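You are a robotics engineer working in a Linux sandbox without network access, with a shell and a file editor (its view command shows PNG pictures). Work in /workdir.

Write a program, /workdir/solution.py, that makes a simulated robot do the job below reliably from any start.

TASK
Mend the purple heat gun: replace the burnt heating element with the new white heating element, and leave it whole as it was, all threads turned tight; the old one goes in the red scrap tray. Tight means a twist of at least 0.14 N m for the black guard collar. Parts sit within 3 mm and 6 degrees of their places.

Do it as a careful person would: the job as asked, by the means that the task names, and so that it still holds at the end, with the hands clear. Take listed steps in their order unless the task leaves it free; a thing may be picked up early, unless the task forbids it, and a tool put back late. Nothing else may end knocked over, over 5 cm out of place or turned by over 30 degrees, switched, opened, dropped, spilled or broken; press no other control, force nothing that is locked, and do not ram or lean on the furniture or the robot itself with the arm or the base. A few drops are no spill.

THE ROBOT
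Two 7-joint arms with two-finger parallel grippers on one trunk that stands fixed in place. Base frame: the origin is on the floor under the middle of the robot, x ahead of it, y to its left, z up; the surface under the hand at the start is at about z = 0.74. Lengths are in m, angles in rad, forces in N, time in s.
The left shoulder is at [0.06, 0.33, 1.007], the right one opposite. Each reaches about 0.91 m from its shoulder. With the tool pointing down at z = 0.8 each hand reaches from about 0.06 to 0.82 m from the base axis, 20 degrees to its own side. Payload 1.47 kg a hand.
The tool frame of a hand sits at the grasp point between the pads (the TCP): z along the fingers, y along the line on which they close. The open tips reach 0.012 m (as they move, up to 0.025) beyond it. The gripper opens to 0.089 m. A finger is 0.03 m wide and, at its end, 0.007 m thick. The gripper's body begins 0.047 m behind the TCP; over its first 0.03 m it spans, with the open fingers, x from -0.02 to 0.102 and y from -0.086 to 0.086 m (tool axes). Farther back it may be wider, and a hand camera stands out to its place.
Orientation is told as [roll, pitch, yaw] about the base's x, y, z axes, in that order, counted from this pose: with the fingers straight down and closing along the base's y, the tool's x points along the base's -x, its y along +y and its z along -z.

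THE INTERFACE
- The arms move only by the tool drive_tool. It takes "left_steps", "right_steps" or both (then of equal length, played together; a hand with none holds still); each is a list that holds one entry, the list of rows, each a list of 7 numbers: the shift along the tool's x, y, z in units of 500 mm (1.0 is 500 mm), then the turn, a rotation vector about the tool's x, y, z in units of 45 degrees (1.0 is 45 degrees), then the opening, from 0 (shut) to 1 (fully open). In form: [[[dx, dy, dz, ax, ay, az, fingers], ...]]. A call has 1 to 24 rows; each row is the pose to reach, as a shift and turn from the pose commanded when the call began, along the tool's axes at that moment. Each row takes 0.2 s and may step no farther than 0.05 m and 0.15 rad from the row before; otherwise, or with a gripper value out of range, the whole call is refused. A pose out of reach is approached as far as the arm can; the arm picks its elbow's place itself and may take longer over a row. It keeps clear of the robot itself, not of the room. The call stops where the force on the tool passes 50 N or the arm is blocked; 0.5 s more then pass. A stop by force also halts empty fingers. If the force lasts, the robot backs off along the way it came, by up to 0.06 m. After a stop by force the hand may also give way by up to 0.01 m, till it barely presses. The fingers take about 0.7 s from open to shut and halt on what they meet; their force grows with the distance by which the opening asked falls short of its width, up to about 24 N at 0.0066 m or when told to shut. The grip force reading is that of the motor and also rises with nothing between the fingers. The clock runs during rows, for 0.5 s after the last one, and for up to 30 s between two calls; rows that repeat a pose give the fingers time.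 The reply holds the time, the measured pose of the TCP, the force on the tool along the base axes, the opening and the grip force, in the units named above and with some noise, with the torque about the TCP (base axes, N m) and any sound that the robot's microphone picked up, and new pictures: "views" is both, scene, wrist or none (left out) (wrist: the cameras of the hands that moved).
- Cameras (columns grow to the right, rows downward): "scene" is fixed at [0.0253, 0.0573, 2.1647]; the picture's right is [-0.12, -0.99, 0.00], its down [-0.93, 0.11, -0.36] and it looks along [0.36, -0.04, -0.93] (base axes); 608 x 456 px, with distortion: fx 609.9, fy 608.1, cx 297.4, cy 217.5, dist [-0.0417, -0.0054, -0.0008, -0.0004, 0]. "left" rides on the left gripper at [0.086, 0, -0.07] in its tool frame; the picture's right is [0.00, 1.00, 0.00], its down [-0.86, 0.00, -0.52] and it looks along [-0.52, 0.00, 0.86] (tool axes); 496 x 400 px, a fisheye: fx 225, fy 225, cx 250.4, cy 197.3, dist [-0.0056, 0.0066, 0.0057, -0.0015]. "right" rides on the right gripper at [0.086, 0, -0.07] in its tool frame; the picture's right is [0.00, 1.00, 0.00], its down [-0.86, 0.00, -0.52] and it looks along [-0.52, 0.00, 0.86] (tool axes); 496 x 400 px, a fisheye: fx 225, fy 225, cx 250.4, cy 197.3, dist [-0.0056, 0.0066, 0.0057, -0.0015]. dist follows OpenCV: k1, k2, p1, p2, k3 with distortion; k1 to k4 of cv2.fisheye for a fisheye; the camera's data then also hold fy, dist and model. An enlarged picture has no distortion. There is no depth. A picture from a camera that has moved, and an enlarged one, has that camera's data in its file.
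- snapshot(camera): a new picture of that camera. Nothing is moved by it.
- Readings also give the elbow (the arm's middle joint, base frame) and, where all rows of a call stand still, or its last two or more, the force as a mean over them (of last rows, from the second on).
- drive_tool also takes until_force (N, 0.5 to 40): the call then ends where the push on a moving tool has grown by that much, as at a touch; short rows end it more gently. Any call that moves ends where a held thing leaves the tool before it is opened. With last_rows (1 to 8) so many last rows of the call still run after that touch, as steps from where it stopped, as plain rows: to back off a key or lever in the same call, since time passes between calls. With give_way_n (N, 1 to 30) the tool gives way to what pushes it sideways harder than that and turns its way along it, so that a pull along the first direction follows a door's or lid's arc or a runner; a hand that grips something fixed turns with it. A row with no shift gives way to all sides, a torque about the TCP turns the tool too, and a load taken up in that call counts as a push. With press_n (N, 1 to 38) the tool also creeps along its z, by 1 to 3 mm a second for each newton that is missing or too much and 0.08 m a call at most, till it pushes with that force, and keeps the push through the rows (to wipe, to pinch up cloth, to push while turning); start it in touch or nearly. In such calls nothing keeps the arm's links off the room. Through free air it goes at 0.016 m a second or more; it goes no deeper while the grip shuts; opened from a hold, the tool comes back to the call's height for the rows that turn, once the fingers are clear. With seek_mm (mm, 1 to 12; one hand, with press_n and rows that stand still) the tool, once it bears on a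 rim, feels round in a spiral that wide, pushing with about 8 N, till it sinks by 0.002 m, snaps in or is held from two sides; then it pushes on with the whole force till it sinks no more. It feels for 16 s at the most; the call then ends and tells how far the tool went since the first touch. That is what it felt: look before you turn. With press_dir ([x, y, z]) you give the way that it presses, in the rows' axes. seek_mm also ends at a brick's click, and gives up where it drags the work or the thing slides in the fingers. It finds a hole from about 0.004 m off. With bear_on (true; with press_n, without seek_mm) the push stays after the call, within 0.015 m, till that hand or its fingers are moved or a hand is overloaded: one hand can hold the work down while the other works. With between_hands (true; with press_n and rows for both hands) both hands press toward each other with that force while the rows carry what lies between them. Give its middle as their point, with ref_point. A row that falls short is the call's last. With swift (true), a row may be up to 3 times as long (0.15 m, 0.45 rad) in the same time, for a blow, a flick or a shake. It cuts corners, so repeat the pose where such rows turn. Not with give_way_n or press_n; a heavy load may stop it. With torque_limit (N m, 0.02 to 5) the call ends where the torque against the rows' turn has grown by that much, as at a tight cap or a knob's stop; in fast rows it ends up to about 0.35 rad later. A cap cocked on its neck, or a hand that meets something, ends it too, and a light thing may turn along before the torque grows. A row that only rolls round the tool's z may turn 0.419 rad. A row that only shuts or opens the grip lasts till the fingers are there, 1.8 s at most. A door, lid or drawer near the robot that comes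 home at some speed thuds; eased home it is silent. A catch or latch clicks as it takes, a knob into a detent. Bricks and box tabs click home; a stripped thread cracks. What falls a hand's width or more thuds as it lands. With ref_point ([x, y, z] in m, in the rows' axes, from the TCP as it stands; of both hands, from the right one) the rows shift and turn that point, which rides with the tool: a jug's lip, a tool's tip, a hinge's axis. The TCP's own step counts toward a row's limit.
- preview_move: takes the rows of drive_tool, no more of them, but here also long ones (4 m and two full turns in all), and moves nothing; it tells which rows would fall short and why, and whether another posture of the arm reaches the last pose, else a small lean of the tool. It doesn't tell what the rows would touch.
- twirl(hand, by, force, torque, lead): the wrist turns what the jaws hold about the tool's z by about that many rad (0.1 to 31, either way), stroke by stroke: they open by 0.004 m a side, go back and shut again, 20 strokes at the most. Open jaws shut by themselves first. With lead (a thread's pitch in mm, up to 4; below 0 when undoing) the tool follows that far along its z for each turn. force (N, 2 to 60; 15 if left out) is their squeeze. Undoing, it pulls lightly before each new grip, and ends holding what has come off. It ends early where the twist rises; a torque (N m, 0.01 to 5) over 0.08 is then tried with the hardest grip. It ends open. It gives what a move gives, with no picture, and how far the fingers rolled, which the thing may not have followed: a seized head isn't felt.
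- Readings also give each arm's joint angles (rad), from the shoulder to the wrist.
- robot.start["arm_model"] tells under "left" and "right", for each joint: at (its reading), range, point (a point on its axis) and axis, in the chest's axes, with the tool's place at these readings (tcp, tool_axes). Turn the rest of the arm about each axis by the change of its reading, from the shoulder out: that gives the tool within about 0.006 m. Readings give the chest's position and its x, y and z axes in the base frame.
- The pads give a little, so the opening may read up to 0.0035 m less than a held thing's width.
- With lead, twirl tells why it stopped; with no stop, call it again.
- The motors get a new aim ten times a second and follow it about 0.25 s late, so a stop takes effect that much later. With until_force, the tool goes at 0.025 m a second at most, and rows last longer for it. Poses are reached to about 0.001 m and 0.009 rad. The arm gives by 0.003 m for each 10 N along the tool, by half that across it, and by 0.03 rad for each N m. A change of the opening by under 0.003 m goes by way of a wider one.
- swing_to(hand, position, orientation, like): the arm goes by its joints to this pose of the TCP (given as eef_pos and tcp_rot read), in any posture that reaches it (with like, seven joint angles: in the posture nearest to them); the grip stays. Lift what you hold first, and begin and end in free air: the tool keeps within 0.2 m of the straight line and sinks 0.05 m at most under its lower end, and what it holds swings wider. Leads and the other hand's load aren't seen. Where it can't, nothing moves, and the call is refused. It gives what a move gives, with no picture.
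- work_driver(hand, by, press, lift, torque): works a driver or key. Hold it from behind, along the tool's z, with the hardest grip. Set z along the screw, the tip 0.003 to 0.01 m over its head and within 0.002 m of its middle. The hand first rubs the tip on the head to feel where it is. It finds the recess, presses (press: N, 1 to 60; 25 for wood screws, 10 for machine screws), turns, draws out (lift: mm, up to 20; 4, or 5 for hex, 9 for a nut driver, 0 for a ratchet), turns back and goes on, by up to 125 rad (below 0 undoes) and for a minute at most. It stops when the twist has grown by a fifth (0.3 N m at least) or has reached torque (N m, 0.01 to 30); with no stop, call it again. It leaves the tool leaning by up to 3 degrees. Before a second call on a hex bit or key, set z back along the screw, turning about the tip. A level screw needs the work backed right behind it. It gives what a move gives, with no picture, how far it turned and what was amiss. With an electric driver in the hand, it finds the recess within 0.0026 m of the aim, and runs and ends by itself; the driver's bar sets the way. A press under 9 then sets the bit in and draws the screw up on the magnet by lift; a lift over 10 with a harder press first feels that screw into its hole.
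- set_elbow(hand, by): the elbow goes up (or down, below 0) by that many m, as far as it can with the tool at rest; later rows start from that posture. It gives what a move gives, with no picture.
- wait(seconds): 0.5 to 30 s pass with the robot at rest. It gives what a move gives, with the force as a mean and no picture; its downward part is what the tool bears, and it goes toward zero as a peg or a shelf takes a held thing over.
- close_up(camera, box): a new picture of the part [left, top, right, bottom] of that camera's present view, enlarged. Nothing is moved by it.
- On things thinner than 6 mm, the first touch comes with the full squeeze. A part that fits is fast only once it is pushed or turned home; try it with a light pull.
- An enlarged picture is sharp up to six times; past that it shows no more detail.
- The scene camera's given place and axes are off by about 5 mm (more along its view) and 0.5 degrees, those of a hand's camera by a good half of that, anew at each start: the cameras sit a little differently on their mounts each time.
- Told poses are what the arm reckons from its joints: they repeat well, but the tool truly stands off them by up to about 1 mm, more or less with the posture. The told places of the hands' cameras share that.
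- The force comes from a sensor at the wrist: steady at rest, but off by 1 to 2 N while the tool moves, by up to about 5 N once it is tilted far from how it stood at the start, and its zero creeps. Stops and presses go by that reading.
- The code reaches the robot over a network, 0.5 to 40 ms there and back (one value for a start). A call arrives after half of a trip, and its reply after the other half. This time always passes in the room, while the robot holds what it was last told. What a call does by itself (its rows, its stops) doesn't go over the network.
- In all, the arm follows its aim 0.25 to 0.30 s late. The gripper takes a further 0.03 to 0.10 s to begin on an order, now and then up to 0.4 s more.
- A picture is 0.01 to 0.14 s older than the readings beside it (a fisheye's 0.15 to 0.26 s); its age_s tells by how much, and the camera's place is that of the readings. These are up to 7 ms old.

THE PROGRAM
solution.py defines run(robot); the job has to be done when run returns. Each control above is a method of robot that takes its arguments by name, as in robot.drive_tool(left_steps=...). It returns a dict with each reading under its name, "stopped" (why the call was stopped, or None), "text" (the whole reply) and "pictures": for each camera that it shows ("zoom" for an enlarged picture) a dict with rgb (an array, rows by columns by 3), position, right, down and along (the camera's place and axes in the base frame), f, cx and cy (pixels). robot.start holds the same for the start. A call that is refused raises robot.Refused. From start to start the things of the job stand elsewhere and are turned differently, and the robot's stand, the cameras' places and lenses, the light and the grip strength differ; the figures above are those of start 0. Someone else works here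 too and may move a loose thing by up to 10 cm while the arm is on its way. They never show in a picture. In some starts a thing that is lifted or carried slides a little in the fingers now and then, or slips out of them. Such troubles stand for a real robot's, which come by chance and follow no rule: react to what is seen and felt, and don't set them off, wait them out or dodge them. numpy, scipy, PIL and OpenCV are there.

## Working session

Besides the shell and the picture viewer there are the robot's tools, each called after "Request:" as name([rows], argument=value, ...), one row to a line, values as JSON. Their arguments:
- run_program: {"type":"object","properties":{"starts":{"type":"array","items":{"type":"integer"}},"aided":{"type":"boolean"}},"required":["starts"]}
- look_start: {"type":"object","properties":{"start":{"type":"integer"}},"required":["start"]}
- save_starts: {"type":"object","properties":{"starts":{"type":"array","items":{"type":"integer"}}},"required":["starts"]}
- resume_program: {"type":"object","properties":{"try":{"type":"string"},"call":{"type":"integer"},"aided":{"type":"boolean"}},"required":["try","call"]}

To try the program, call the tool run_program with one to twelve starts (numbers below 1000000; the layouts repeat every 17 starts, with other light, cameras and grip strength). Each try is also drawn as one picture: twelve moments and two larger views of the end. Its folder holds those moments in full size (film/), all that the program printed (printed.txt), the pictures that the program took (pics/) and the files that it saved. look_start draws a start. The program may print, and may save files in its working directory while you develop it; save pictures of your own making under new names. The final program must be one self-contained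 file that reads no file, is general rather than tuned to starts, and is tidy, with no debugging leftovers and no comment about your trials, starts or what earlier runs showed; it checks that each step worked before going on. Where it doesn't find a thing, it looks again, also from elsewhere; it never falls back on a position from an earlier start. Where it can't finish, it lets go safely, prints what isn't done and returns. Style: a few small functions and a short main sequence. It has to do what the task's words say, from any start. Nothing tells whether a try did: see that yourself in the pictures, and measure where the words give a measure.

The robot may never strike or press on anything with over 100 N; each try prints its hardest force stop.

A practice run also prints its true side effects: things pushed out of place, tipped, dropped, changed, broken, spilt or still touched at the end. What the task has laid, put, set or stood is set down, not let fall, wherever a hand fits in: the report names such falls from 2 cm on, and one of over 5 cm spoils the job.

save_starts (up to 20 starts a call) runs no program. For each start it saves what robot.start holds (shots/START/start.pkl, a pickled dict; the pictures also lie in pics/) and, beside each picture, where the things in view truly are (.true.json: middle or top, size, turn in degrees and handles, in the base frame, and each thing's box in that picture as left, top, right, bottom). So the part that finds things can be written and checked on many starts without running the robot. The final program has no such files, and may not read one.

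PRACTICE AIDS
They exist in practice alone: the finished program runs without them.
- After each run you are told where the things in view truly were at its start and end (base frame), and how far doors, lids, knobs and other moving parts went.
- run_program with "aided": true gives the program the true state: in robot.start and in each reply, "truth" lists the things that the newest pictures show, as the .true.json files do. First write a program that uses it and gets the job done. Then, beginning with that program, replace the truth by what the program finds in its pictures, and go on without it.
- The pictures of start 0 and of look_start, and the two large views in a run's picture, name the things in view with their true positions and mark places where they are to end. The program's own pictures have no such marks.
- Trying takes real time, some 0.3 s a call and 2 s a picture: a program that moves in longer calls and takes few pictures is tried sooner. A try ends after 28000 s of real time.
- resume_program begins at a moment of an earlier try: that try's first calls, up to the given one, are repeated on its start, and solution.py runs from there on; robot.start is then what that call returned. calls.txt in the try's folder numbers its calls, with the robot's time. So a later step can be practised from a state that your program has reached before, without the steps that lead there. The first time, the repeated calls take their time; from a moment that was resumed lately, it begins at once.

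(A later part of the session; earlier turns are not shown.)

Request:
run_program(starts=[60,61,62,63,64,65,66,67,69,70,72,73], aided=true)

```text
start 60: the program ran to its end; ended at 710 s after 326 calls; force stops 0; side effects: none; picture: runs/031_start60/film.png
truly, at the start (base frame, m): steel nozzle tube middle [0.495, 0.07, 0.899], turned -90.0 degrees; white heating element middle [0.517, 0.187, 0.753], turned -107.0 degrees; black guard collar middle [0.495, 0.07, 0.87], turned -90.0 degrees; burnt heating element middle [0.495, 0.07, 0.89], turned -90.0 degrees; red scrap tray top [0.485, -0.225, 0.744], turned -90.0 degrees; purple heat gun middle [0.495, 0.013, 0.81], turned -90.0 degrees; red scrap tray middle [0.485, -0.225, 0.757], turned -90.0 degrees; spares block middle [0.485, 0.28, 0.749], turned -90.0 degrees
truly, at the end (base frame, m): steel nozzle tube middle [0.495, 0.069, 0.899], turned -67.0 degrees; white heating element middle [0.494, 0.069, 0.89], turned -89.0 degrees; black guard collar middle [0.494, 0.069, 0.87], turned 83.0 degrees; burnt heating element middle [0.485, -0.222, 0.757], turned 180.0 degrees; red scrap tray top [0.485, -0.225, 0.744], turned -90.0 degrees; spares block middle [0.485, 0.28, 0.749], turned -90.0 degrees; red scrap tray middle [0.485, -0.225, 0.757], turned -90.0 degrees

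start 61: the program ran to its end; ended at 624 s after 280 calls; force stops 0; side effects: none; picture: runs/031_start61/film.png
truly, at the start (base frame, m): steel nozzle tube middle [0.595, 0.07, 0.899], turned -90.0 degrees; white heating element middle [0.392, 0.207, 0.753], turned -27.0 degrees; black guard collar middle [0.595, 0.07, 0.87], turned -90.0 degrees; burnt heating element middle [0.595, 0.07, 0.89], turned -90.0 degrees; red scrap tray top [0.585, -0.225, 0.744], turned -90.0 degrees; purple heat gun middle [0.595, 0.013, 0.81], turned -90.0 degrees
truly, at the end (base frame, m): steel nozzle tube middle [0.595, 0.069, 0.899], turned -75.0 degrees; white heating element middle [0.595, 0.069, 0.89], turned 91.0 degrees; black guard collar middle [0.595, 0.069, 0.87], turned 80.0 degrees; burnt heating element middle [0.587, -0.22, 0.757], turned 180.0 degrees; red scrap tray top [0.585, -0.225, 0.744], turned -90.0 degrees

start 62: the program ran to its end; ended at 736 s after 315 calls; force stops 0; side effects: none; picture: runs/031_start62/film.png
truly, at the start (base frame, m): steel nozzle tube middle [0.595, -0.08, 0.899], turned -90.0 degrees; white heating element middle [0.727, -0.121, 0.753], turned -52.0 degrees; black guard collar middle [0.595, -0.08, 0.87], turned -90.0 degrees; burnt heating element middle [0.595, -0.08, 0.89], turned -90.0 degrees; red scrap tray top [0.585, -0.375, 0.744], turned -90.0 degrees; red scrap tray middle [0.585, -0.375, 0.757], turned -90.0 degrees; purple heat gun middle [0.595, -0.137, 0.81], turned -90.0 degrees; spares block middle [0.585, 0.13, 0.749], turned -90.0 degrees
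truly, at the end (base frame, m): steel nozzle tube middle [0.596, -0.081, 0.899], turned -109.0 degrees; white heating element middle [0.596, -0.081, 0.89], turned 90.0 degrees; black guard collar middle [0.596, -0.081, 0.87], turned -116.0 degrees; burnt heating element middle [0.588, -0.37, 0.757], turned -180.0 degrees; red scrap tray top [0.585, -0.375, 0.744], turned -90.0 degrees; red scrap tray middle [0.585, -0.375, 0.757], turned -90.0 degrees
TROUBLE ('the collar slipped out of the fingers',) lose<drive<rise<travel<over_gun<put_on<refit_collar call 261
Trouble: the collar slipped out of the fingers

start 63: the program ran to its end; ended at 672 s after 293 calls; force stops 0; side effects: none; picture: runs/031_start63/film.png
truly, at the start (base frame, m): steel nozzle tube middle [0.545, -0.03, 0.899], turned -90.0 degrees; white heating element middle [0.537, 0.281, 0.753], turned -28.0 degrees; black guard collar middle [0.545, -0.03, 0.87], turned -90.0 degrees; burnt heating element middle [0.545, -0.03, 0.89], turned -90.0 degrees; red scrap tray top [0.535, -0.325, 0.744], turned -90.0 degrees; spares block middle [0.535, 0.18, 0.749], turned -90.0 degrees; purple heat gun middle [0.545, -0.087, 0.81], turned -90.0 degrees; red scrap tray middle [0.535, -0.325, 0.757], turned -90.0 degrees; heat gun leaflet middle [0.75, 0.126, 0.873], turned -91.0 degrees
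truly, at the end (base frame, m): steel nozzle tube middle [0.546, -0.031, 0.899], turned -114.0 degrees; white heating element middle [0.546, -0.031, 0.89], turned 90.0 degrees; black guard collar middle [0.546, -0.031, 0.87], turned -126.0 degrees; burnt heating element middle [0.539, -0.322, 0.757], turned -180.0 degrees; red scrap tray top [0.535, -0.325, 0.744], turned -90.0 degrees; red scrap tray middle [0.535, -0.325, 0.757], turned -90.0 degrees

start 64: the program ran to its end; ended at 656 s after 291 calls; force stops 0; side effects: none; picture: runs/031_start64/film.png
truly, at the start (base frame, m): steel nozzle tube middle [0.545, -0.03, 0.899], turned -90.0 degrees; white heating element middle [0.605, 0.202, 0.753], turned -14.0 degrees; black guard collar middle [0.545, -0.03, 0.87], turned -90.0 degrees; burnt heating element middle [0.545, -0.03, 0.89], turned -90.0 degrees; red scrap tray top [0.535, -0.325, 0.744], turned -90.0 degrees; purple heat gun middle [0.545, -0.087, 0.81], turned -90.0 degrees; red scrap tray middle [0.535, -0.325, 0.757], turned -90.0 degrees; spares block middle [0.535, 0.18, 0.749], turned -90.0 degrees
truly, at the end (base frame, m): steel nozzle tube middle [0.546, -0.031, 0.899], turned -114.0 degrees; white heating element middle [0.546, -0.031, 0.89], turned 90.0 degrees; black guard collar middle [0.546, -0.031, 0.87], turned -120.0 degrees; burnt heating element middle [0.538, -0.321, 0.757], turned -180.0 degrees; red scrap tray top [0.535, -0.325, 0.744], turned -90.0 degrees; red scrap tray middle [0.535, -0.325, 0.757], turned -90.0 degrees

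start 65: the program ran to its end; ended at 1545 s after 600 calls; force stops 0; side effects: none; picture: runs/031_start65/film.png
truly, at the start (base frame, m): steel nozzle tube middle [0.595, 0.12, 0.899], turned -90.0 degrees; white heating element middle [0.423, 0.183, 0.753], turned -102.0 degrees; black guard collar middle [0.595, 0.12, 0.87], turned -90.0 degrees; burnt heating element middle [0.595, 0.12, 0.89], turned -90.0 degrees; red scrap tray top [0.585, -0.175, 0.744], turned -90.0 degrees; purple heat gun middle [0.595, 0.064, 0.81], turned -90.0 degrees; red scrap tray middle [0.585, -0.175, 0.757], turned -90.0 degrees
truly, at the end (base frame, m): steel nozzle tube middle [0.594, 0.119, 0.899], turned -90.0 degrees; white heating element middle [0.423, -0.09, 0.753], turned 0.0 degrees; black guard collar middle [0.425, 0.211, 0.755], turned 87.0 degrees; burnt heating element middle [0.594, 0.12, 0.89], turned -89.0 degrees; red scrap tray top [0.585, -0.175, 0.744], turned -90.0 degrees; spares block middle [0.585, 0.33, 0.749], turned -90.0 degrees
TROUBLE ('the tube slipped out of the fingers',) lose<drive<travel<set_down<put_aside<take_off call 108
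Trouble: the tube slipped out of the fingers
TROUBLE ('the burnt element is not to be seen',) search<pick<fetch<scrap call 254
Trouble: the burnt element is not to be seen
TROUBLE ('the burnt element is not to be seen',) search<recover call 321
Trouble: the burnt element is not to be seen
TROUBLE ('the burnt element is not to be seen',) search<recover call 392
Trouble: the burnt element is not to be seen
TROUBLE ('the burnt element is not to be seen',) search<recover call 461
Trouble: the burnt element is not to be seen
TROUBLE ('the burnt element is not to be seen',) search<recover call 529
Trouble: the burnt element is not to be seen
TROUBLE ('the burnt element is not to be seen',) search<recover call 598
Trouble: the burnt element is not to be seen
Not done: put the burnt element in the tray; plug in the white element; put the tube back; screw the collar on tight

start 66: the program ran to its end; ended at 668 s after 299 calls; force stops 0; side effects: none; picture: runs/031_start66/film.png
truly, at the start (base frame, m): steel nozzle tube middle [0.545, 0.02, 0.899], turned -90.0 degrees; white heating element middle [0.423, 0.24, 0.753], turned -55.0 degrees; black guard collar middle [0.545, 0.02, 0.87], turned -90.0 degrees; burnt heating element middle [0.545, 0.02, 0.89], turned -90.0 degrees; red scrap tray top [0.535, -0.275, 0.744], turned -90.0 degrees; purple heat gun middle [0.545, -0.037, 0.81], turned -90.0 degrees; red scrap tray middle [0.535, -0.275, 0.757], turned -90.0 degrees; spares block middle [0.516, 0.239, 0.749], turned -61.0 degrees
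truly, at the end (base frame, m): steel nozzle tube middle [0.544, 0.02, 0.899], turned -70.0 degrees; white heating element middle [0.545, 0.02, 0.89], turned 91.0 degrees; black guard collar middle [0.545, 0.02, 0.87], turned 84.0 degrees; burnt heating element middle [0.536, -0.27, 0.757], turned 180.0 degrees; red scrap tray top [0.535, -0.275, 0.744], turned -90.0 degrees; red scrap tray middle [0.535, -0.275, 0.757], turned -90.0 degrees; spares block middle [0.516, 0.239, 0.749], turned -61.0 degrees

start 67: the program ran to its end; ended at 666 s after 289 calls; force stops 0; side effects: none; picture: runs/031_start67/film.png
truly, at the start (base frame, m): steel nozzle tube middle [0.645, -0.03, 0.899], turned -90.0 degrees; white heating element middle [0.592, 0.27, 0.753], turned -44.0 degrees; black guard collar middle [0.645, -0.03, 0.87], turned -90.0 degrees; burnt heating element middle [0.645, -0.03, 0.89], turned -90.0 degrees; red scrap tray top [0.635, -0.325, 0.744], turned -90.0 degrees
truly, at the end (base frame, m): steel nozzle tube middle [0.646, -0.031, 0.899], turned -98.0 degrees; white heating element middle [0.646, -0.031, 0.89], turned 89.0 degrees; black guard collar middle [0.646, -0.031, 0.87], turned -113.0 degrees; burnt heating element middle [0.637, -0.322, 0.757], turned -180.0 degrees; red scrap tray top [0.635, -0.325, 0.744], turned -90.0 degrees

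start 69: the program ran to its end; ended at 617 s after 274 calls; force stops 0; side effects: none; picture: runs/031_start69/film.png
truly, at the start (base frame, m): steel nozzle tube middle [0.545, 0.02, 0.899], turned -90.0 degrees; white heating element middle [0.429, -0.053, 0.753], turned -174.0 degrees; black guard collar middle [0.545, 0.02, 0.87], turned -90.0 degrees; burnt heating element middle [0.545, 0.02, 0.89], turned -90.0 degrees; red scrap tray top [0.535, -0.275, 0.744], turned -90.0 degrees; purple heat gun middle [0.545, -0.037, 0.81], turned -90.0 degrees; spares block middle [0.535, 0.23, 0.749], turned -90.0 degrees; red scrap tray middle [0.535, -0.275, 0.757], turned -90.0 degrees; heat gun leaflet middle [0.713, 0.327, 0.873], turned -91.0 degrees
truly, at the end (base frame, m): steel nozzle tube middle [0.545, 0.02, 0.899], turned -71.0 degrees; white heating element middle [0.545, 0.02, 0.89], turned 90.0 degrees; black guard collar middle [0.545, 0.02, 0.87], turned 87.0 degrees; burnt heating element middle [0.54, -0.269, 0.757], turned 179.0 degrees; red scrap tray top [0.535, -0.275, 0.744], turned -90.0 degrees; red scrap tray middle [0.535, -0.275, 0.757], turned -90.0 degrees

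start 70: the program ran to its end; ended at 638 s after 288 calls; force stops 0; side effects: none; picture: runs/031_start70/film.png
truly, at the start (base frame, m): steel nozzle tube middle [0.545, 0.07, 0.899], turned -90.0 degrees; white heating element middle [0.359, 0.208, 0.753], turned 89.0 degrees; black guard collar middle [0.545, 0.07, 0.87], turned -90.0 degrees; burnt heating element middle [0.545, 0.07, 0.89], turned -90.0 degrees; red scrap tray top [0.535, -0.225, 0.744], turned -90.0 degrees; spares block middle [0.535, 0.28, 0.749], turned -90.0 degrees; purple heat gun middle [0.545, 0.013, 0.81], turned -90.0 degrees; heat gun leaflet middle [0.722, 0.225, 0.873], turned -87.0 degrees; red scrap tray middle [0.535, -0.225, 0.757], turned -90.0 degrees
truly, at the end (base frame, m): steel nozzle tube middle [0.545, 0.071, 0.899], turned -69.0 degrees; white heating element middle [0.545, 0.07, 0.89], turned 92.0 degrees; black guard collar middle [0.545, 0.07, 0.87], turned 86.0 degrees; burnt heating element middle [0.537, -0.22, 0.757], turned -180.0 degrees; red scrap tray top [0.535, -0.225, 0.744], turned -90.0 degrees; spares block middle [0.535, 0.28, 0.749], turned -90.0 degrees

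start 72: the program ran to its end; ended at 691 s after 301 calls; force stops 0; side effects: none; picture: runs/031_start72/film.png
truly, at the start (base frame, m): steel nozzle tube middle [0.495, -0.08, 0.899], turned -90.0 degrees; white heating element middle [0.387, -0.164, 0.753], turned -82.0 degrees; black guard collar middle [0.495, -0.08, 0.87], turned -90.0 degrees; burnt heating element middle [0.495, -0.08, 0.89], turned -90.0 degrees; red scrap tray top [0.485, -0.375, 0.744], turned -90.0 degrees; purple heat gun middle [0.495, -0.137, 0.81], turned -90.0 degrees; spares block middle [0.485, 0.13, 0.749], turned -90.0 degrees; red scrap tray middle [0.485, -0.375, 0.757], turned -90.0 degrees; heat gun leaflet middle [0.688, 0.071, 0.873], turned -91.0 degrees
truly, at the end (base frame, m): steel nozzle tube middle [0.495, -0.081, 0.899], turned -115.0 degrees; white heating element middle [0.496, -0.081, 0.89], turned 90.0 degrees; black guard collar middle [0.496, -0.081, 0.87], turned -132.0 degrees; burnt heating element middle [0.491, -0.37, 0.757], turned 180.0 degrees; red scrap tray top [0.485, -0.375, 0.744], turned -90.0 degrees; red scrap tray middle [0.485, -0.375, 0.757], turned -90.0 degrees

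start 73: the program ran to its end; ended at 682 s after 297 calls; force stops 0; side effects: none; picture: runs/031_start73/film.png
truly, at the start (base frame, m): steel nozzle tube middle [0.545, -0.03, 0.899], turned -90.0 degrees; white heating element middle [0.438, -0.104, 0.753], turned 20.0 degrees; black guard collar middle [0.545, -0.03, 0.87], turned -90.0 degrees; red scrap tray top [0.535, -0.325, 0.744], turned -90.0 degrees; purple heat gun middle [0.545, -0.087, 0.81], turned -90.0 degrees; spares block middle [0.535, 0.18, 0.749], turned -90.0 degrees; red scrap tray middle [0.535, -0.325, 0.757], turned -90.0 degrees
truly, at the end (base frame, m): steel nozzle tube middle [0.544, -0.031, 0.899], turned -113.0 degrees; white heating element middle [0.545, -0.031, 0.89], turned 90.0 degrees; black guard collar middle [0.545, -0.031, 0.87], turned -121.0 degrees; burnt heating element middle [0.536, -0.318, 0.757], turned -180.0 degrees; red scrap tray top [0.535, -0.325, 0.744], turned -90.0 degrees; red scrap tray middle [0.535, -0.325, 0.757], turned -90.0 degrees
```

```bash
cd /workdir; sed -n '/== step 3/,$p' runs/031_start65/log.txt | cut -c1-200 | head -70
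```

```text
== step 3 take off the tube call 95 t 234.8
   travel l [0.594 0.119 0.966] [0.   0.   0.22] 4s [ 0.4  0.4 -0.1  1.6  0.   1.2 -2.6] close_in<pick<take_off
019 t241 l tube 1.75 [0.5925, 0.119, 0.8994] d[-1.9  0.1  0.7] [-0.3  1.   0. ] err [-1.5 -1.   0.4] tilt 0 yaw -89.0 | 0s confirm<close_in<pick<take_off
   grasp l tube [0.5925, 0.119, 0.9164] [0.   0.   0.23] open 0.0319 load -0.0 room -0.0217 clutter 7
   >> 254.1 left ['stopped in row 4 (left hand): the held thing left the tool'] drive<travel<set_down<put_aside<take_off
TROUBLE ('the tube slipped out of the fingers',) lose<drive<travel<set_down<put_aside<take_off call 108
   travel l [0.424 0.06  0.855] [ 0.   -0.02  0.2 ] 5s [ 0.5  0.1 -0.   1.8  0.   1.2 -2.4] set_down<put_aside<take_off
Trouble: the tube slipped out of the fingers
   travel l [0.517 0.091 1.025] [0.   0.   0.12] 1s [ 0.5  0.1  0.   1.7 -0.   1.3 -2.5] search<recover
020 t255 l tube 0.87 [0.4227, 0.1964, 0.771] d[-94.2 105.6  -4. ] [-0.  0.  0.] err [-171.3   77.4 -128. ] tilt 0 yaw -90.0 | 3s spy<search<recover
021 t255 l tube 0.83 [0.6078, -0.0149, 0.7603] d[ 17.7   7.4 -14.7] [ 89.4 -37.4  89.7] err [  13.8 -133.9 -138.7] tilt 0 yaw -90.0 | 3s spy<search<recover
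022 t255 l tube 0.71 [0.6182, 0.1268, 0.7575] d[ -7.   -2.8 -17.5] [-93.7 -24.  -91.5] err [  24.2    7.8 -141.5] tilt 0 yaw -90.0 | 3s spy<search<recover
   travel l [0.434 0.12  1.025] [0.   0.   0.09] 10s [ 0.5 -0.2  0.   2.1  0.   1.2 -2.5] search<recover
023 t265 l tube 0.82 [0.4133, 0.2015, 0.7585] d[-21.1  81.5 -16.5] [-86.6  45.9 -92.5] err [-180.7   82.5 -140.5] tilt 0 yaw -90.0 | 3s spy<search<recover
024 t265 l tube 0.85 [0.299, 0.1374, 0.7602] d[ -0.3 -21.3 -14.8] [-178.8   87.8   -1.2] err [-295.    18.4 -138.8] tilt 0 yaw -90.0 | 3s spy<search<recover
025 t265 l tube 0.83 [0.2988, -0.0131, 0.7543] d[ -0.5 -25.  -20.7] [176.2  87.8   3.8] err [-295.2 -132.1 -144.7] tilt 0 yaw -90.0 | 3s spy<search<recover
   travel l [0.635 0.127 1.025] [0.   0.   0.26] 10s [ 0.4  0.5 -0.   1.2  0.   1.4 -2.6] search<recover
026 t276 l tube 0.80 [0.7056, 0.2314, 0.761] d[ 51.3 111.4 -14. ] [95.2 17.4 88.4] err [ 111.6  112.4 -138. ] tilt 0 yaw -90.0 | 3s spy<search<recover
027 t276 l tube 0.73 [0.7091, 0.2313, 0.7595] d[  3.5  -0.  -15.5] [95.2 16.9 88.5] err [ 115.1  112.3 -139.5] tilt 0 yaw -90.0 | 3s spy<search<recover
028 t276 l tube 0.75 [0.6239, 0.1266, 0.7544] d[ -6.3 -12.3 -20.6] [-85.4 -20.7 -88.4] err [  29.9    7.6 -144.6] tilt 0 yaw -90.0 | 3s spy<search<recover
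   travel l [0.434 0.36  1.025] [0.   0.   0.68] 11s [ 0.2 -0.4 -0.3  2.2 -0.1  1.3 -2.5] search<recover
029 t287 l tube 0.95 [0.3683, 0.2475, 0.7589] d[ -66.  -112.5  -16.1] [  0.5 -85.    0.5] err [-225.7  128.5 -140.1] tilt 0 yaw -90.0 | 3s spy<search<recover
030 t287 l tube 0.94 [0.3675, 0.2473, 0.7598] d[ -0.9  -0.2 -15.2] [ -0.1 -85.1  -0.1] err [-226.5  128.3 -139.2] tilt 0 yaw -90.0 | 3s spy<search<recover
031 t287 l tube 0.91 [0.5569, 0.3259, 0.7621] d[  1.3   0.  -12.9] [89.7  0.1 90. ] err [ -37.1  206.9 -136.9] tilt 0 yaw -90.0 | 3s spy<search<recover
   travel l [0.654 0.36  1.025] [0.   0.   0.65] 11s [ 0.2  0.4 -0.3  1.3  0.1  1.4 -2.6] search<recover
032 t298 l tube 1.04 [0.6005, 0.325, 0.7622] d[-53.9 -35.  -12.8] [88.   0.2 90. ] err [   6.5  206.  -136.8] tilt 0 yaw -90.0 | 4s spy<search<recover
033 t298 l tube 0.91 [0.5837, 0.3083, 0.7622] d[-16.8 -16.7 -12.8] [  1.6  85.  178.4] err [ -10.3  189.3 -136.8] tilt 0 yaw -90.0 | 2s spy<search<recover
034 t298 l tube 0.64 [0.7366, 0.4413, 0.758] d[  8.6  -3.9 -17. ] [-85.  -25.7 -87.8] err [ 142.6  322.3 -141. ] tilt 0 yaw -90.0 | 3s spy<search<recover
   travel r [ 0.434 -0.12   1.025] [ 0.    0.   -0.09] 282s [ 0.2 -0.2  0.3  2.1  0.   1.3 -2.6] search<recover
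035 t313 r tube 0.83 [0.3054, -0.0303, 0.7582] d[-128.9   89.7  -16.8] [171.5  88.5   8.5] err [-288.6 -149.3 -140.8] tilt 0 yaw -90.0 | 4s spy<search<recover
036 t313 r tube 0.89 [0.305, -0.0378, 0.7596] d[ -0.4  -7.5 -15.4] [179.6  88.2   0.4] err [-289.  -156.8 -139.4] tilt 0 yaw -90.0 | 3s spy<search<recover
037 t313 r tube 0.77 [0.3049, -0.1116, 0.7559] d[ -0.3  -2.2 -19.1] [165.6  88.4  14.4] err [-289.1 -230.6 -143.1] tilt 0 yaw -90.0 | 3s spy<search<recover
   travel r [ 0.635 -0.127  1.025] [ 0.    0.   -0.26] 11s [ 0.2  0.5  0.2  1.2 -0.1  1.4 -2.5] search<recover
038 t324 r tube 0.79 [0.6092, 0.0071, 0.7553] d[-45.2 127.1 -19.7] [-160.2   87.3  -19.8] err [  15.2 -111.9 -143.7] tilt 0 yaw -90.0 | 4s spy<search<recover
039 t324 r tube 0.59 [0.6123, -0.2401, 0.7619] d[ -1.2   2.8 -13.1] [157.1  84.6  23. ] err [  18.3 -359.1 -137.1] tilt 0 yaw -90.0 | 3s spy<search<recover
040 t324 r tube 0.70 [0.6341, -0.1349, 0.7602] d[ 21.8 -16.1 -14.8] [-89.   -0.1 -90. ] err [  40.1 -253.9 -138.8] tilt 0 yaw -90.0 | 3s spy<search<recover
   travel r [ 0.434 -0.36   1.025] [ 0.    0.   -0.68] 12s [-0.1 -0.3 -0.   2.2 -0.   1.3 -2.5] search<recover
041 t335 r tube 1.02 [0.3713, -0.4444, 0.7622] d[-63.1 -84.4 -12.8] [ -9.6 -86.   -9.6] err [-222.7 -563.4 -136.8] tilt 0 yaw -90.0 | 4s spy<search<recover
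042 t335 r tube 0.89 [0.3711, -0.4454, 0.7583] d[ -0.2  -1.  -16.7] [ -6.2 -85.3  -6.3] err [-222.9 -564.4 -140.7] tilt 0 yaw -90.0 | 3s spy<search<recover
043 t335 r tube 0.71 [0.3051, -0.3647, 0.7602] d[  0.1   1.  -14.8] [176.   85.2   4. ] err [-288.9 -483.7 -138.8] tilt 0 yaw -90.0 | 3s spy<search<recover
   travel r [ 0.654 -0.36   1.025] [ 0.    0.   -0.65] 11s [-0.1  0.4  0.   1.3 -0.   1.4 -2.5] search<recover
044 t346 r tube 0.81 [0.7867, -0.3033, 0.7621] d[132.3  56.7 -12.9] [-92.  -12.3 -90.4] err [ 192.7 -422.3 -136.9] tilt 0 yaw -90.0 | 4s spy<search<recover
045 t346 r tube 0.73 [0.8057, -0.311, 0.7592] d[ 19.   -7.7 -15.8] [84.9 14.4 91.3] err [ 211.7 -430.  -139.8] tilt 0 yaw -90.0 | 3s spy<search<recover
046 t346 r tube 0.61 [0.6692, -0.4844, 0.7545] d[  2.2  -3.2 -20.5] [ -18.1   84.8 -161.9] err [  75.2 -603.4 -144.5] tilt 0 yaw -90.0 | 3s spy<search<recover
   travel l [0.517 0.091 1.025] [0.   0.   2.12] 53s [-0.1  0.1  0.6  1.7 -0.1  1.3 -0.5] search<recover
047 t363 l tube 1.02 [0.6274, 0.2155, 0.7543] d[110.5 124.8 -20.7] [-99.6 -58.7 -98.2] err [  33.4   96.5 -144.7] tilt 0 yaw -90.0 | 3s spy<search<recover
048 t363 l tube 0.92 [0.6242, 0.216, 0.7543] d[ -3.3   0.5 -20.7] [-93.6 -82.1 -93.6] err [  30.2   97.  -144.7] tilt 0 yaw -90.0 | 3s spy<search<recover
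049 t363 l tube 0.81 [0.44, 0.187, 0.771] d[ 1.5  7.5 -4. ] [-0.  0.  0.] err [-154.   68. -128.] tilt 0 yaw -90.0 | 3s spy<search<recover
   travel l [0.434 0.12  1.025] [0.   0.   2.09] 10s [-0.1 -0.2  0.6  2.1  0.1  1.3 -0.6] search<recover
050 t373 l tube 0.85 [0.432, 0.1897, 0.7731] d[-2.3 69.7 -1.9] [-0.  0.  0.] err [-162.    70.7 -125.9] tilt 0 yaw -90.0 | 3s spy<search<recover
051 t373 l tube 0.73 [0.3255, 0.1295, 0.7572] d[ -1.8   0.5 -17.8] [91.  -0.7 90. ] err [-268.5   10.5 -141.8] tilt 0 yaw -90.0 | 3s spy<search<recover
052 t373 l tube 0.68 [0.5572, 0.1302, 0.7595] d[  0.2   0.9 -15.5] [-92.1   0.9 -90. ] err [ -36.8   11.2 -139.5] tilt 0 yaw -90.0 | 3s spy<search<recover
   travel l [0.635 0.127 1.025] [0.   0.   2.26] 11s [ 0.   0.5  0.5  1.2 -0.3  1.5 -0.4] search<recover
053 t384 l tube 0.80 [0.5872, 0.1241, 0.7551] d[-67.1   4.1 -19.9] [90.6 66.3 89.4] err [  -6.8    5.1 -143.9] tilt 0 yaw -90.0 | 4s spy<search<recover
054 t384 l tube 0.65 [0.5256, 0.1518, 0.7546] d[-15.9   1.1 -20.4] [-89.7  39.6 -90.2] err [ -68.4   32.8 -144.4] tilt 0 yaw -90.0 | 3s spy<search<recover
055 t384 l tube 0.80 [0.5461, 0.2205, 0.7554] d[ -9.4   4.4 -19.6] [ 89.7 -39.8  89.8] err [ -47.9  101.5 -143.6] tilt 0 yaw -90.0 | 3s spy<search<recover
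   travel l [0.434 0.36  1.025] [0.   0.   2.68] 12s [-0.4 -0.4  0.3  2.2  0.1  1.3 -0.7] search<recover
056 t396 l tube 1.00 [0.5675, 0.3274, 0.7622] d[133.1 -32.6 -12.8] [86.5 -0.7 90. ] err [ -26.5  208.4 -136.8] tilt 0 yaw -90.0 | 4s spy<search<recover
057 t396 l tube 1.02 [0.5675, 0.3267, 0.7611] d[  0.1  -0.6 -13.9] [86.3 -0.3 90. ] err [ -26.5  207.7 -137.9] tilt 0 yaw -90.0 | 3s spy<search<recover
== step 3 take off the tube call 163 t 395.8
== step 4 put the burnt element in the tray call 163 t 395.8
   travel l [0.594 0.179 0.868] [ 0.   -0.9  -1.57] 15s [ 0.1  0.5 -0.1  1.9  1.1  1.2  0.9] gun_held<pick<fetch<scrap
   travel r [0.584 0.119 0.965] [ 0.   -0.61  0.  ] 7s [ 0.8  0.5  0.   1.6 -0.7  0.8 -1.9] close_in<pick<fetch<scrap
058 t436 r burnt  0.18 [0.5922, 0.121, 0.8832] d[-1.8  2.  -6.3] [-1.   4.5 -0. ] err [-1.8  1.  -6.8] tilt 0 yaw -89.0 | 1s confirm<close_in<pick<fetch<scrap
   travel l [0.594 0.119 1.012] [0.   0.   0.22] 19s [ 0.4  0.3 -0.1  1.5  0.   1.3 -2.6] over_gun<fell_back<search<pick<fetch<scrap
059 t460 l socket 0.24 [0.5884, 0.1236, 0.867] d[-6.   4.8 -3. ] [-0.   0.  17.8]  | 0s fell_back<search<pick<fetch<scrap
060 t460 l burnt  0.19 [0.601, 0.1242, 0.8895] d[6.6 5.4 0. ] [-0.  0.  0.] err [ 7.   4.2 -0.5] tilt 0 yaw -89.0 | 1s fell_back<search<pick<fetch<scrap
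   travel l [0.594 0.119 1.025] [0.   0.   0.22] 2s [ 0.4  0.3 -0.1  1.4  0.   1.4 -2.6] search<pick<fetch<scrap
061 t462 l burnt  0.34 [0.685, 0.1326, 0.7564] d[91.  13.6  1.4] [179.6   4.4   0. ] err [  91.    12.6 -133.6] tilt 0 yaw -89.0 | 4s spy<search<pick<fetch<scrap
062 t462 l burnt  0.21 [0.6963, 0.1277, 0.7511] d[11.3 -4.9 -3.9] [-7.2  5.   0. ] err [ 102.3    7.7 -138.9] tilt 0 yaw -89.0 | 3s spy<search<pick<fetch<scrap
```

```bash
cd /workdir; ls; ls dev; wc -l dev/main.py; cat dev/main.py | sed -n 1,380p
```

```text
__pycache__
dev
pics
runs
shots
solution.py
start0
a.png
aided.py
aided2.py
cal.pkl
debug.py
e1.py
e2.py
e3.py
e4.py
e5.py
g1.py
g2.py
h1.py
h2.py
k2.py
kin.py
lib0.py
m0.png
m1.png
m1.py
m2.png
main.py
main_v1.py
main_v2.py
main_v3.py
main_v4.py
main_v5.py
main_v6.py
main_v7.py
main_v8.py
mk.sh
mont.py
off.py
pecks.py
pm.py
re1.py
res.sh
s1.py
s2.py
s3.py
s4.py
s5.py
t1.py
t2.py
t3.py
t4.py
t5.py
t6.py
tv.py
util.py
vis.py
x_pull.py
x_pull2.py
x_pull3.py
x_sp.py
x_stop.py
x_tq.py
1098 dev/main.py
"""Mends the purple heat gun: collar and tube off, elements swapped, tube and collar back on.

Parts are found by fitting their outlines to enlarged pictures of the hand cameras. A pose is a
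centre and a frame, whose z is the part's axis and whose y runs through an element's two pins.
A hand's frame is that of its roll, pitch and yaw: upright with the fingers down. A part is stood
up or laid down by taking it at one of the pitches OVER and UNDER and putting it at the other.
"""
import re
from collections import namedtuple
from contextlib import contextmanager, nullcontext
from dataclasses import dataclass

import cv2
import numpy as np
from scipy.spatial.transform import Rotation

UP = np.array([0.0, 0.0, 1.0])
TOOL_AXES = np.diag([-1.0, 1.0, -1.0])
UPRIGHT = np.eye(3)
LYING = Rotation.from_euler('y', -90, degrees=True).as_matrix()
OVER, UNDER = np.radians([55, -35])     # pitches with the camera over and under the fingers
FULL_OPENING = 0.0888
TABLE = 0.74
SOCKET_TOP = TABLE + 0.130
CLEAR = TABLE + 0.272                   # at this height even a part that has slid clears the gun
REACH = 0.668                           # how far from its shoulder a hand gets at that height
HIGH = TABLE + 0.36                     # a hand at this height may swing freely
BARREL = 0.061                          # the width of the gun's body
THREAD = 0.006                          # how far the collar is screwed down
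CELL = 0.002
GRID = np.mgrid[0.1:0.9:CELL, -0.7:0.7:CELL, :1][..., 0].transpose(1, 2, 0)

Pose = namedtuple('Pose', 'centre frame')
Grip = namedtuple('Grip', 'merit hand pos angles')


class Trouble(Exception):
    """A step did not work out."""


def heading(angle):
    return np.array([np.cos(angle), np.sin(angle), 0.0])


def bearing(vector):
    return np.arctan2(vector[1], vector[0])


def wrap(angle, middle=0.0):
    return (angle - middle + np.pi) % (2 * np.pi) - np.pi + middle


def slope(rise, run):
    """The angle of a line, whichever way round it is taken."""
    return wrap(2 * np.arctan2(rise, run)) / 2


def frame_of(angles):
    return Rotation.from_euler('xyz', angles).as_matrix()


def at_height(point, z):
    return np.array([point[0], point[1], z])


def apart(a, b):
    return np.linalg.norm((a - b)[:2])


def alike(angles, others, within):
    return abs(wrap(np.subtract(angles, others))).max() < within


def with_axis(frame, axis):
    """The frame, turned the shortest way till its z lies along an axis."""
    return Rotation.align_vectors([axis], [frame[:, 2]])[0].as_matrix() @ frame


def stance(frame):
    """1 for an upright part, 0 for a lying one and -1 for one that is upside down."""
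    return int(np.sign(frame[2, 2]) * (abs(frame[2, 2]) > 0.7))


# ---------------------------------------------------------------- the parts

def arc(radius, height, start=-2.0, end=2.0, count=40, y=0.0, face=0):
    """Points of a circle round the axis (mm), in quarter turns from the side facing the camera.
    With face 1 or -1 they show only from above or from below."""
    return [(y, radius, height, start + (k + 0.5) / count * (end - start), 0, face)
            for k in range(count)]


def flanks(radius, low, high, count, y=0.0):
    """Points of a cylinder's two contour lines (mm)."""
    return [(y, radius, h, side, 1, 0) for side in (-1, 1) for h in np.linspace(low, high, count)]


def pin(y):
    return (flanks(1.75, -28.5, -22.5, 5, y) + arc(1.75, -19.3, -0.7, 0.7, 5, y, -1)
            + arc(0.6, -30.5, -0.6, 0.6, 6, y, 1) + arc(0.7, -30.5, 1.4, 2.6, 6, y, -1))


def outline(*pieces):
    return np.array(sum(pieces, [])) * [1e-3, 1e-3, 1e-3, 1, 1, 1]


ELEMENT_EDGES = outline(
    *[arc(13, 4 * ring + h, -0.65, 0.65, 6) for ring in range(8) for h in (-7.25, -6.05)],
    pin(-6.5), pin(6.5), flanks(13, -18.5, 27, 12),
    arc(13, -19.3, -0.9, 0.9, 12), arc(13, -19.3, 1.1, 2.9, 8, face=-1),
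    arc(11.4, 30.8, -0.9, 0.9, 10), arc(11.4, 30.8, 1.1, 2.9, 12, face=1))
TUBE_EDGES = outline(
    arc(15, 33, count=48, face=1), arc(16.5, 33, -1, 1, 16), arc(16.5, 33, 1, 3, 16, face=1),
    flanks(16.5, -12, 28, 8), arc(20.5, -31, -1, 1, 12),
    arc(20.5, -33, 1, 3, 16, face=-1), arc(15, -33, count=24, face=-1))
COLLAR_EDGES = outline(
    arc(26.6, -15, -0.9, 0.9, 24), arc(25.5, -3.5, -0.8, 0.8, 10), flanks(26.1, -13, 9, 5),
    arc(25.9, 10.8, 0.9, 1.5, 8, face=1), arc(25.9, 10.8, -1.5, -0.9, 8, face=1),
    arc(22, 15, -1, 1, 8), arc(22, 15, 1.5, 2.5, 10, face=1),
    arc(16.9, 15, -1, 1, 24, face=1), arc(16.9, 15, 1, 3, 8, face=1),
    arc(26.6, -15, 1, 3, 24, face=-1), arc(21, -15, count=24, face=-1))
SOCKET_EDGES = outline(
    arc(14.3, 0, count=48), arc(14.2, -3, -0.9, 0.9, 20), arc(20.6, -3.8, 1, 3, 24),
    arc(2, 0, count=16, y=-6.5), arc(2, 0, count=16, y=6.5))


@dataclass(eq=False)
class Part:
    """A round part: its looks, its measures, and where it was last known to be."""
    name: str
    edges: np.ndarray
    width: float
    length: float
    seat: float                 # height of its centre in the whole gun
    hold: float = 0.0           # it is held so far above its centre
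    pinned: bool = False
    least: float = 0.9          # the least score of a true fit
    blur: float = 0.15          # how far its edges are from true circles (mm)
    shades: tuple = (0, 9)      # its brightness as a share of the table's
    pose: Pose = None
    lost: bool = False

    def resting(self, point, frame):
        """The part's pose when it rests on a point, turned as a frame is."""
        x, y, z = frame[:, 2]
        return Pose(point + (abs(z) * self.length + np.hypot(x, y) * self.width) / 2 * UP, frame)

    def on_table(self, point, reach, way):
        """The guess and the span for the part in a stance, within a reach (mm) of a point."""
        point = at_height(point, TABLE + 0.002)
        if way:
            return self.resting(point, np.diag([1, way, way])), [reach, reach, 4, 0, 0, 0]
        spin = 95 if self.pinned and reach < 20 else 0
        return self.resting(point, LYING), [4, reach, reach, 185, 5, spin]


# ---------------------------------------------------------------- seeing

def project(picture, points):
    v = (points - picture['position']) @ picture['axes'].T
    if picture.get('model') == 'fisheye':
        radius = np.hypot(v[..., 0], v[..., 1]) + 1e-9
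        gain = np.arctan2(radius, v[..., 2]) / radius
    else:
        gain = 1 / np.maximum(v[..., 2], 1e-3)
    return picture['f'] * gain[..., None] * v[..., :2] + [picture['cx'], picture['cy']]


def sample(image, pixels):
    return cv2.remap(image, pixels.astype(np.float32), None, cv2.INTER_LINEAR)


def edge_field(picture, blur):
    """Cosine and sine of twice the direction of the edges, weighted by their local prominence."""
    image = cv2.GaussianBlur(picture['rgb'].astype(np.float32), (0, 0), 0.9)
    gradient = cv2.Scharr(image, -1, 1, 0) + 1j * cv2.Scharr(image, -1, 0, 1)
    twice, power = -(gradient ** 2).sum(2), (abs(gradient) ** 2).sum(2)
    around = cv2.GaussianBlur(power, (0, 0), 1.3 * blur + 1.5) + 6 * np.median(power) + 1
    weight = picture.get('mask', 1) / around
    return cv2.GaussianBlur(np.dstack([twice.real, twice.imag]), (0, 0), blur) * weight[..., None]


def masked(picture, part, table_colour):
    """The picture with a mask that keeps only what is grey and about as bright as the part."""
    shade = cv2.GaussianBlur(picture['rgb'].astype(np.float32), (0, 0), 1) / table_colour
    low, high = shade.min(2), shade.max(2)
    mask = (low > 0.75 * high - 0.02) & (low >= part.shades[0]) & (high < part.shades[1])
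    spread = cv2.erode if part.shades[0] else cv2.dilate
    return dict(picture, mask=spread(mask.astype(np.uint8), np.ones((7, 7), np.uint8)))


def has_shade(picture, part, centre, table_colour):
    """Whether an element shows white if it is the new one, and dark if it is the burnt one."""
    spots = centre + np.mgrid[-5:6, -5:6, :1][..., 0].transpose(1, 2, 0) / 1000
    shade = np.median(sample(picture['rgb'], project(picture, spots)) / table_colour)
    return (shade > 0.62) == (part.shades[1] > 1)


def drawn(picture, edges, centres, frames):
    """Where an outline's points show for each pose, their directions, and which of them show."""
    y, radius, height, quarters, lengthwise, face = edges.T
    eye = np.einsum('nji,nj->in', frames, picture['position'] - centres)[..., None]
    graze = np.arccos(np.minimum(1, radius / np.hypot(eye[0], eye[1] - y)))
    angle = np.arctan2(eye[1] - y, eye[0]) + quarters * np.where(lengthwise, graze, np.pi / 2)
    cos, sin = np.cos(angle), np.sin(angle)
    points = np.stack([radius * cos, y + radius * sin, height + 0 * cos], -1)
    along = np.stack([(lengthwise - 1) * sin, (1 - lengthwise) * cos, lengthwise + 0 * cos], -1)
    here, next_to = (project(picture, centres[:, None] + p @ frames.transpose(0, 2, 1))
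                     for p in (points, points + 1e-4 * along))
    step = next_to - here
    shows = face * (eye[2] - height) >= 0.2 * abs(face) * np.hypot(eye[0], eye[1])
    return here, np.arctan2(step[..., 1], step[..., 0]), shows


def agreement(picture, field, edges, centres, frames):
    pixels, direction, shows = drawn(picture, edges, centres, frames)
    found = sample(field, pixels)
    agrees = found[..., 0] * np.cos(2 * direction) + found[..., 1] * np.sin(2 * direction)
    return (agrees * shows).sum(1) / shows.sum(1)


def trust(picture, part, centres, frames):
    """Below 1 for an element seen nearly end-on, as its rings then all fit on any one edge."""
    eye = picture['position'] - centres
    sine = np.linalg.norm(np.cross(eye, frames[..., 2]), axis=1) / np.linalg.norm(eye, axis=1)
    return np.minimum(1, sine / 0.38) if part.pinned else 1


def fit(picture, part, guess, span, mesh=2.5, starts=3):
    """Likely poses of a part, as (score, pose), refined from the best of a grid. Span is how far
    it may be from the guess along the guess's x, y, z (mm) and round them (degrees)."""
    unit = np.array([1e-3] * 3 + [np.pi / 180] * 3)
    span, step = span * unit, np.array([mesh] * 3 + [3 * mesh] * 2 + [30]) * unit
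    pixels_per_mm = picture['f'] / np.linalg.norm(guess.centre - picture['position']) / 1000
    fields = [edge_field(picture, max(0.7, blur * pixels_per_mm))
              for blur in np.geomspace(0.4 * mesh, part.blur, 4)]

    def poses(q):
        return (guess.centre + q[:, :3] @ guess.frame.T,
                guess.frame @ Rotation.from_euler('XYZ', q[:, 3:]).as_matrix())

    def scores(q, field, edges):
        tried = poses(q)
        return agreement(picture, field, edges, *tried) * trust(picture, part, *tried)

    def ranked(q, field, edges):
        batches = np.array_split(q, len(q) // 2000 + 1)
        return q[np.argsort(-np.concatenate([scores(b, field, edges) for b in batches]))]

    ticks = [np.arange(-(s // d), s // d + 1) * d for s, d in zip(span, step)]
    grid = ranked(np.stack(np.meshgrid(*ticks), -1).reshape(-1, 6), fields[0], part.edges[::5])
    random, found = np.random.default_rng(0), []
    while len(grid) and len(found) < starts:
        q, spread = grid[0], np.diag(np.minimum(span, step)) ** 2
        grid = grid[(abs(grid - q) > np.maximum(1.5 * step, span / 6)).any(1)]
        for level in range(16):
            tries = np.clip(random.multivariate_normal(q, spread, 300), -span, span)
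            best = ranked(tries, fields[level // 4], part.edges)[:30]
            q, spread = best.mean(0), 0.3 * spread + 1.2 * np.cov(best.T)
        centres, frames = poses(q[None])
        found.append((scores(q[None], fields[-1], part.edges)[0], Pose(centres[0], frames[0])))
    return found


def best_fits(picture, part, guesses, **options):
    found = [item for guess in guesses for item in fit(picture, part, *guess, **options)]
    return sorted(found, key=lambda item: -item[0])


def is_purple(red, green, blue):
    return (blue > 1.35 * green + 5) & (red > 1.1 * green)


def is_red(red, green, blue):
    return (red > 2.2 * green + 10) & (red > 2.2 * blue + 10) & (green < 1.35 * blue + 5)


def is_vivid(*channels):
    return np.min(channels, 0) < 0.76 * np.max(channels, 0) - 8


def cells(picture, coloured, z):
    """Which cells of the GRID show in a colour, seen on the plane at height z."""
    colours = sample(cv2.GaussianBlur(picture['rgb'], (0, 0), 1), project(picture, GRID + z * UP))
    return coloured(*colours.astype(float).transpose(2, 0, 1))


def patch(picture, coloured, z):
    """Area and middle of the largest patch of a colour, seen on the plane at height z."""
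    mask = cells(picture, coloured, z)
    count, labels = cv2.connectedComponents(cv2.dilate(mask.astype(np.uint8), None, iterations=4))
    if count < 2:
        return 0.0, None
    inside = GRID[(labels == np.bincount(labels[mask]).argmax()) & mask]
    middle = cv2.minAreaRect(inside[:, :2].astype(np.float32))[0]
    return len(inside) * CELL ** 2, at_height(middle, z)


def low_things(picture, table_colour):
    """The coloured things that stand on the table, as thin posts (x, y, radius, top)."""
    picture, top = dict(picture, rgb=picture['rgb'] * 160.0 / table_colour), TABLE + 0.018
    covered = cells(picture, is_vivid, TABLE + 0.002) & cells(picture, is_vivid, top - 0.002)
    return [(x, y, CELL / 2, top) for x, y, _ in GRID[covered]]


# ---------------------------------------------------------------- one hand

def clearance(pos, angles, opening, posts):
    """How far a gripper, taken as spheres (x, y, z, radius), keeps off upright posts."""
    finger = [(x, 0.004, -0.018, 0.004) for x in (-0.011, -0.004, 0.004, 0.011)]
    finger += [(0, 0.003, 0.002, 0.012), (0, 0.012, 0.024, 0.016), (0, 0.02, 0.055, 0.024)]
    spheres = [(x, side * (opening / 2 + y), z, r) for x, y, z, r in finger for side in (-1, 1)]
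    spheres += [(0, y, z, 0.04) for y in (-0.02, 0.02) for z in (0.085, 0.13, 0.175)]
    spheres, posts = np.array(spheres + [(-0.08, 0, 0.08, 0.035)]), np.array(posts)
    centres = (pos + spheres[:, :3] @ frame_of(angles).T)[:, None]
    beside = np.linalg.norm(centres[..., :2] - posts[:, :2], axis=2) - posts[:, 2]
    return (np.maximum(beside, centres[..., 2] - posts[:, 3]) - spheres[:, 3:]).min()


class Hand:
    """An arm with its gripper and its camera."""

    def __init__(self, robot, side, sounds):
        self.robot, self.side = robot, side
        self.sounds = sounds        # the snaps and pops of the socket that were heard so far
        self.sign = 1 if side == 'left' else -1
        self.shoulder = np.array([0.06, 0.33 * self.sign, 1.007])
        self.part = None            # what it holds
        self.hold = None            # the pose of that in the hand's frame
        self.picture = None         # the last one in which it looked for a part
        self.camera_error = np.zeros(6)
        self.note(robot.wait(seconds=0.5))
        self.grip = self.opening
        self.mount = self.snapshot()
        self.mount['position'] = (self.mount['position'] - self.pos) @ self.frame
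        self.mount['axes'] = self.mount['axes'] @ self.frame

    def note(self, reply):
        """Takes in a reply, checks the hold, and returns why the call was stopped."""
        self.pos, self.angles, self.joints = (
            np.array(reply[f'{self.side}_{key}'], float)
            for key in ('eef_pos', 'tcp_rot', 'joint angles'))
        self.opening = reply[f'{self.side}_opening']
        self.angles[2] = wrap(self.angles[2], self.yaw_at(self.pos, self.joints[6] + np.pi))
        self.frame = frame_of(self.angles)
        self.load = -reply[f'{self.side}_contact_force'][2]
        self.sounds += re.findall(r'\b(?:snap|pop)\b', reply['text'])
        if self.part:
            self.part.pose = Pose(self.pos + self.frame @ self.hold.centre,
                                  self.frame @ self.hold.frame)
            if self.opening < self.part.width - 0.006:
                part, self.part = self.part, None
                raise lose(part, 'slipped out of the fingers')
        return reply['stopped'] or ''

    def latched(self):
        return self.sounds[-1:] == ['snap']

    def yaw_at(self, point, turned=0.6):
        """The yaw at a point, turned so far from where the camera is toward the shoulder."""
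        return bearing(point - self.shoulder) + self.sign * turned

    def unwound(self, yaw, point):
        """The yaw, counted so that the last joint gets there without passing its stop."""
        if abs(wrap(yaw - self.angles[2])) < 0.3:
            return wrap(yaw, self.angles[2])
        return wrap(yaw, self.yaw_at(point, np.pi - 0.35))

    def drawn_in(self, point, reach, z):
        """The point at height z, drawn in to within a reach of the shoulder."""
        share = min(1, reach / apart(point, self.shoulder))
        return at_height(self.shoulder + share * (point - self.shoulder), z)

    def drive(self, poses, **options):
        """Goes through poses (position, angles), and returns whether until_force ended that."""
        rows = [self.row(*pose) for pose in poses]
        stopped = self.note(self.robot.drive_tool(**{f'{self.side}_steps': [rows]}, **options))
        if stopped and 'until_force' not in options:
            raise Trouble(f'the {self.side} hand was stopped: {stopped}')
        return bool(stopped)
```

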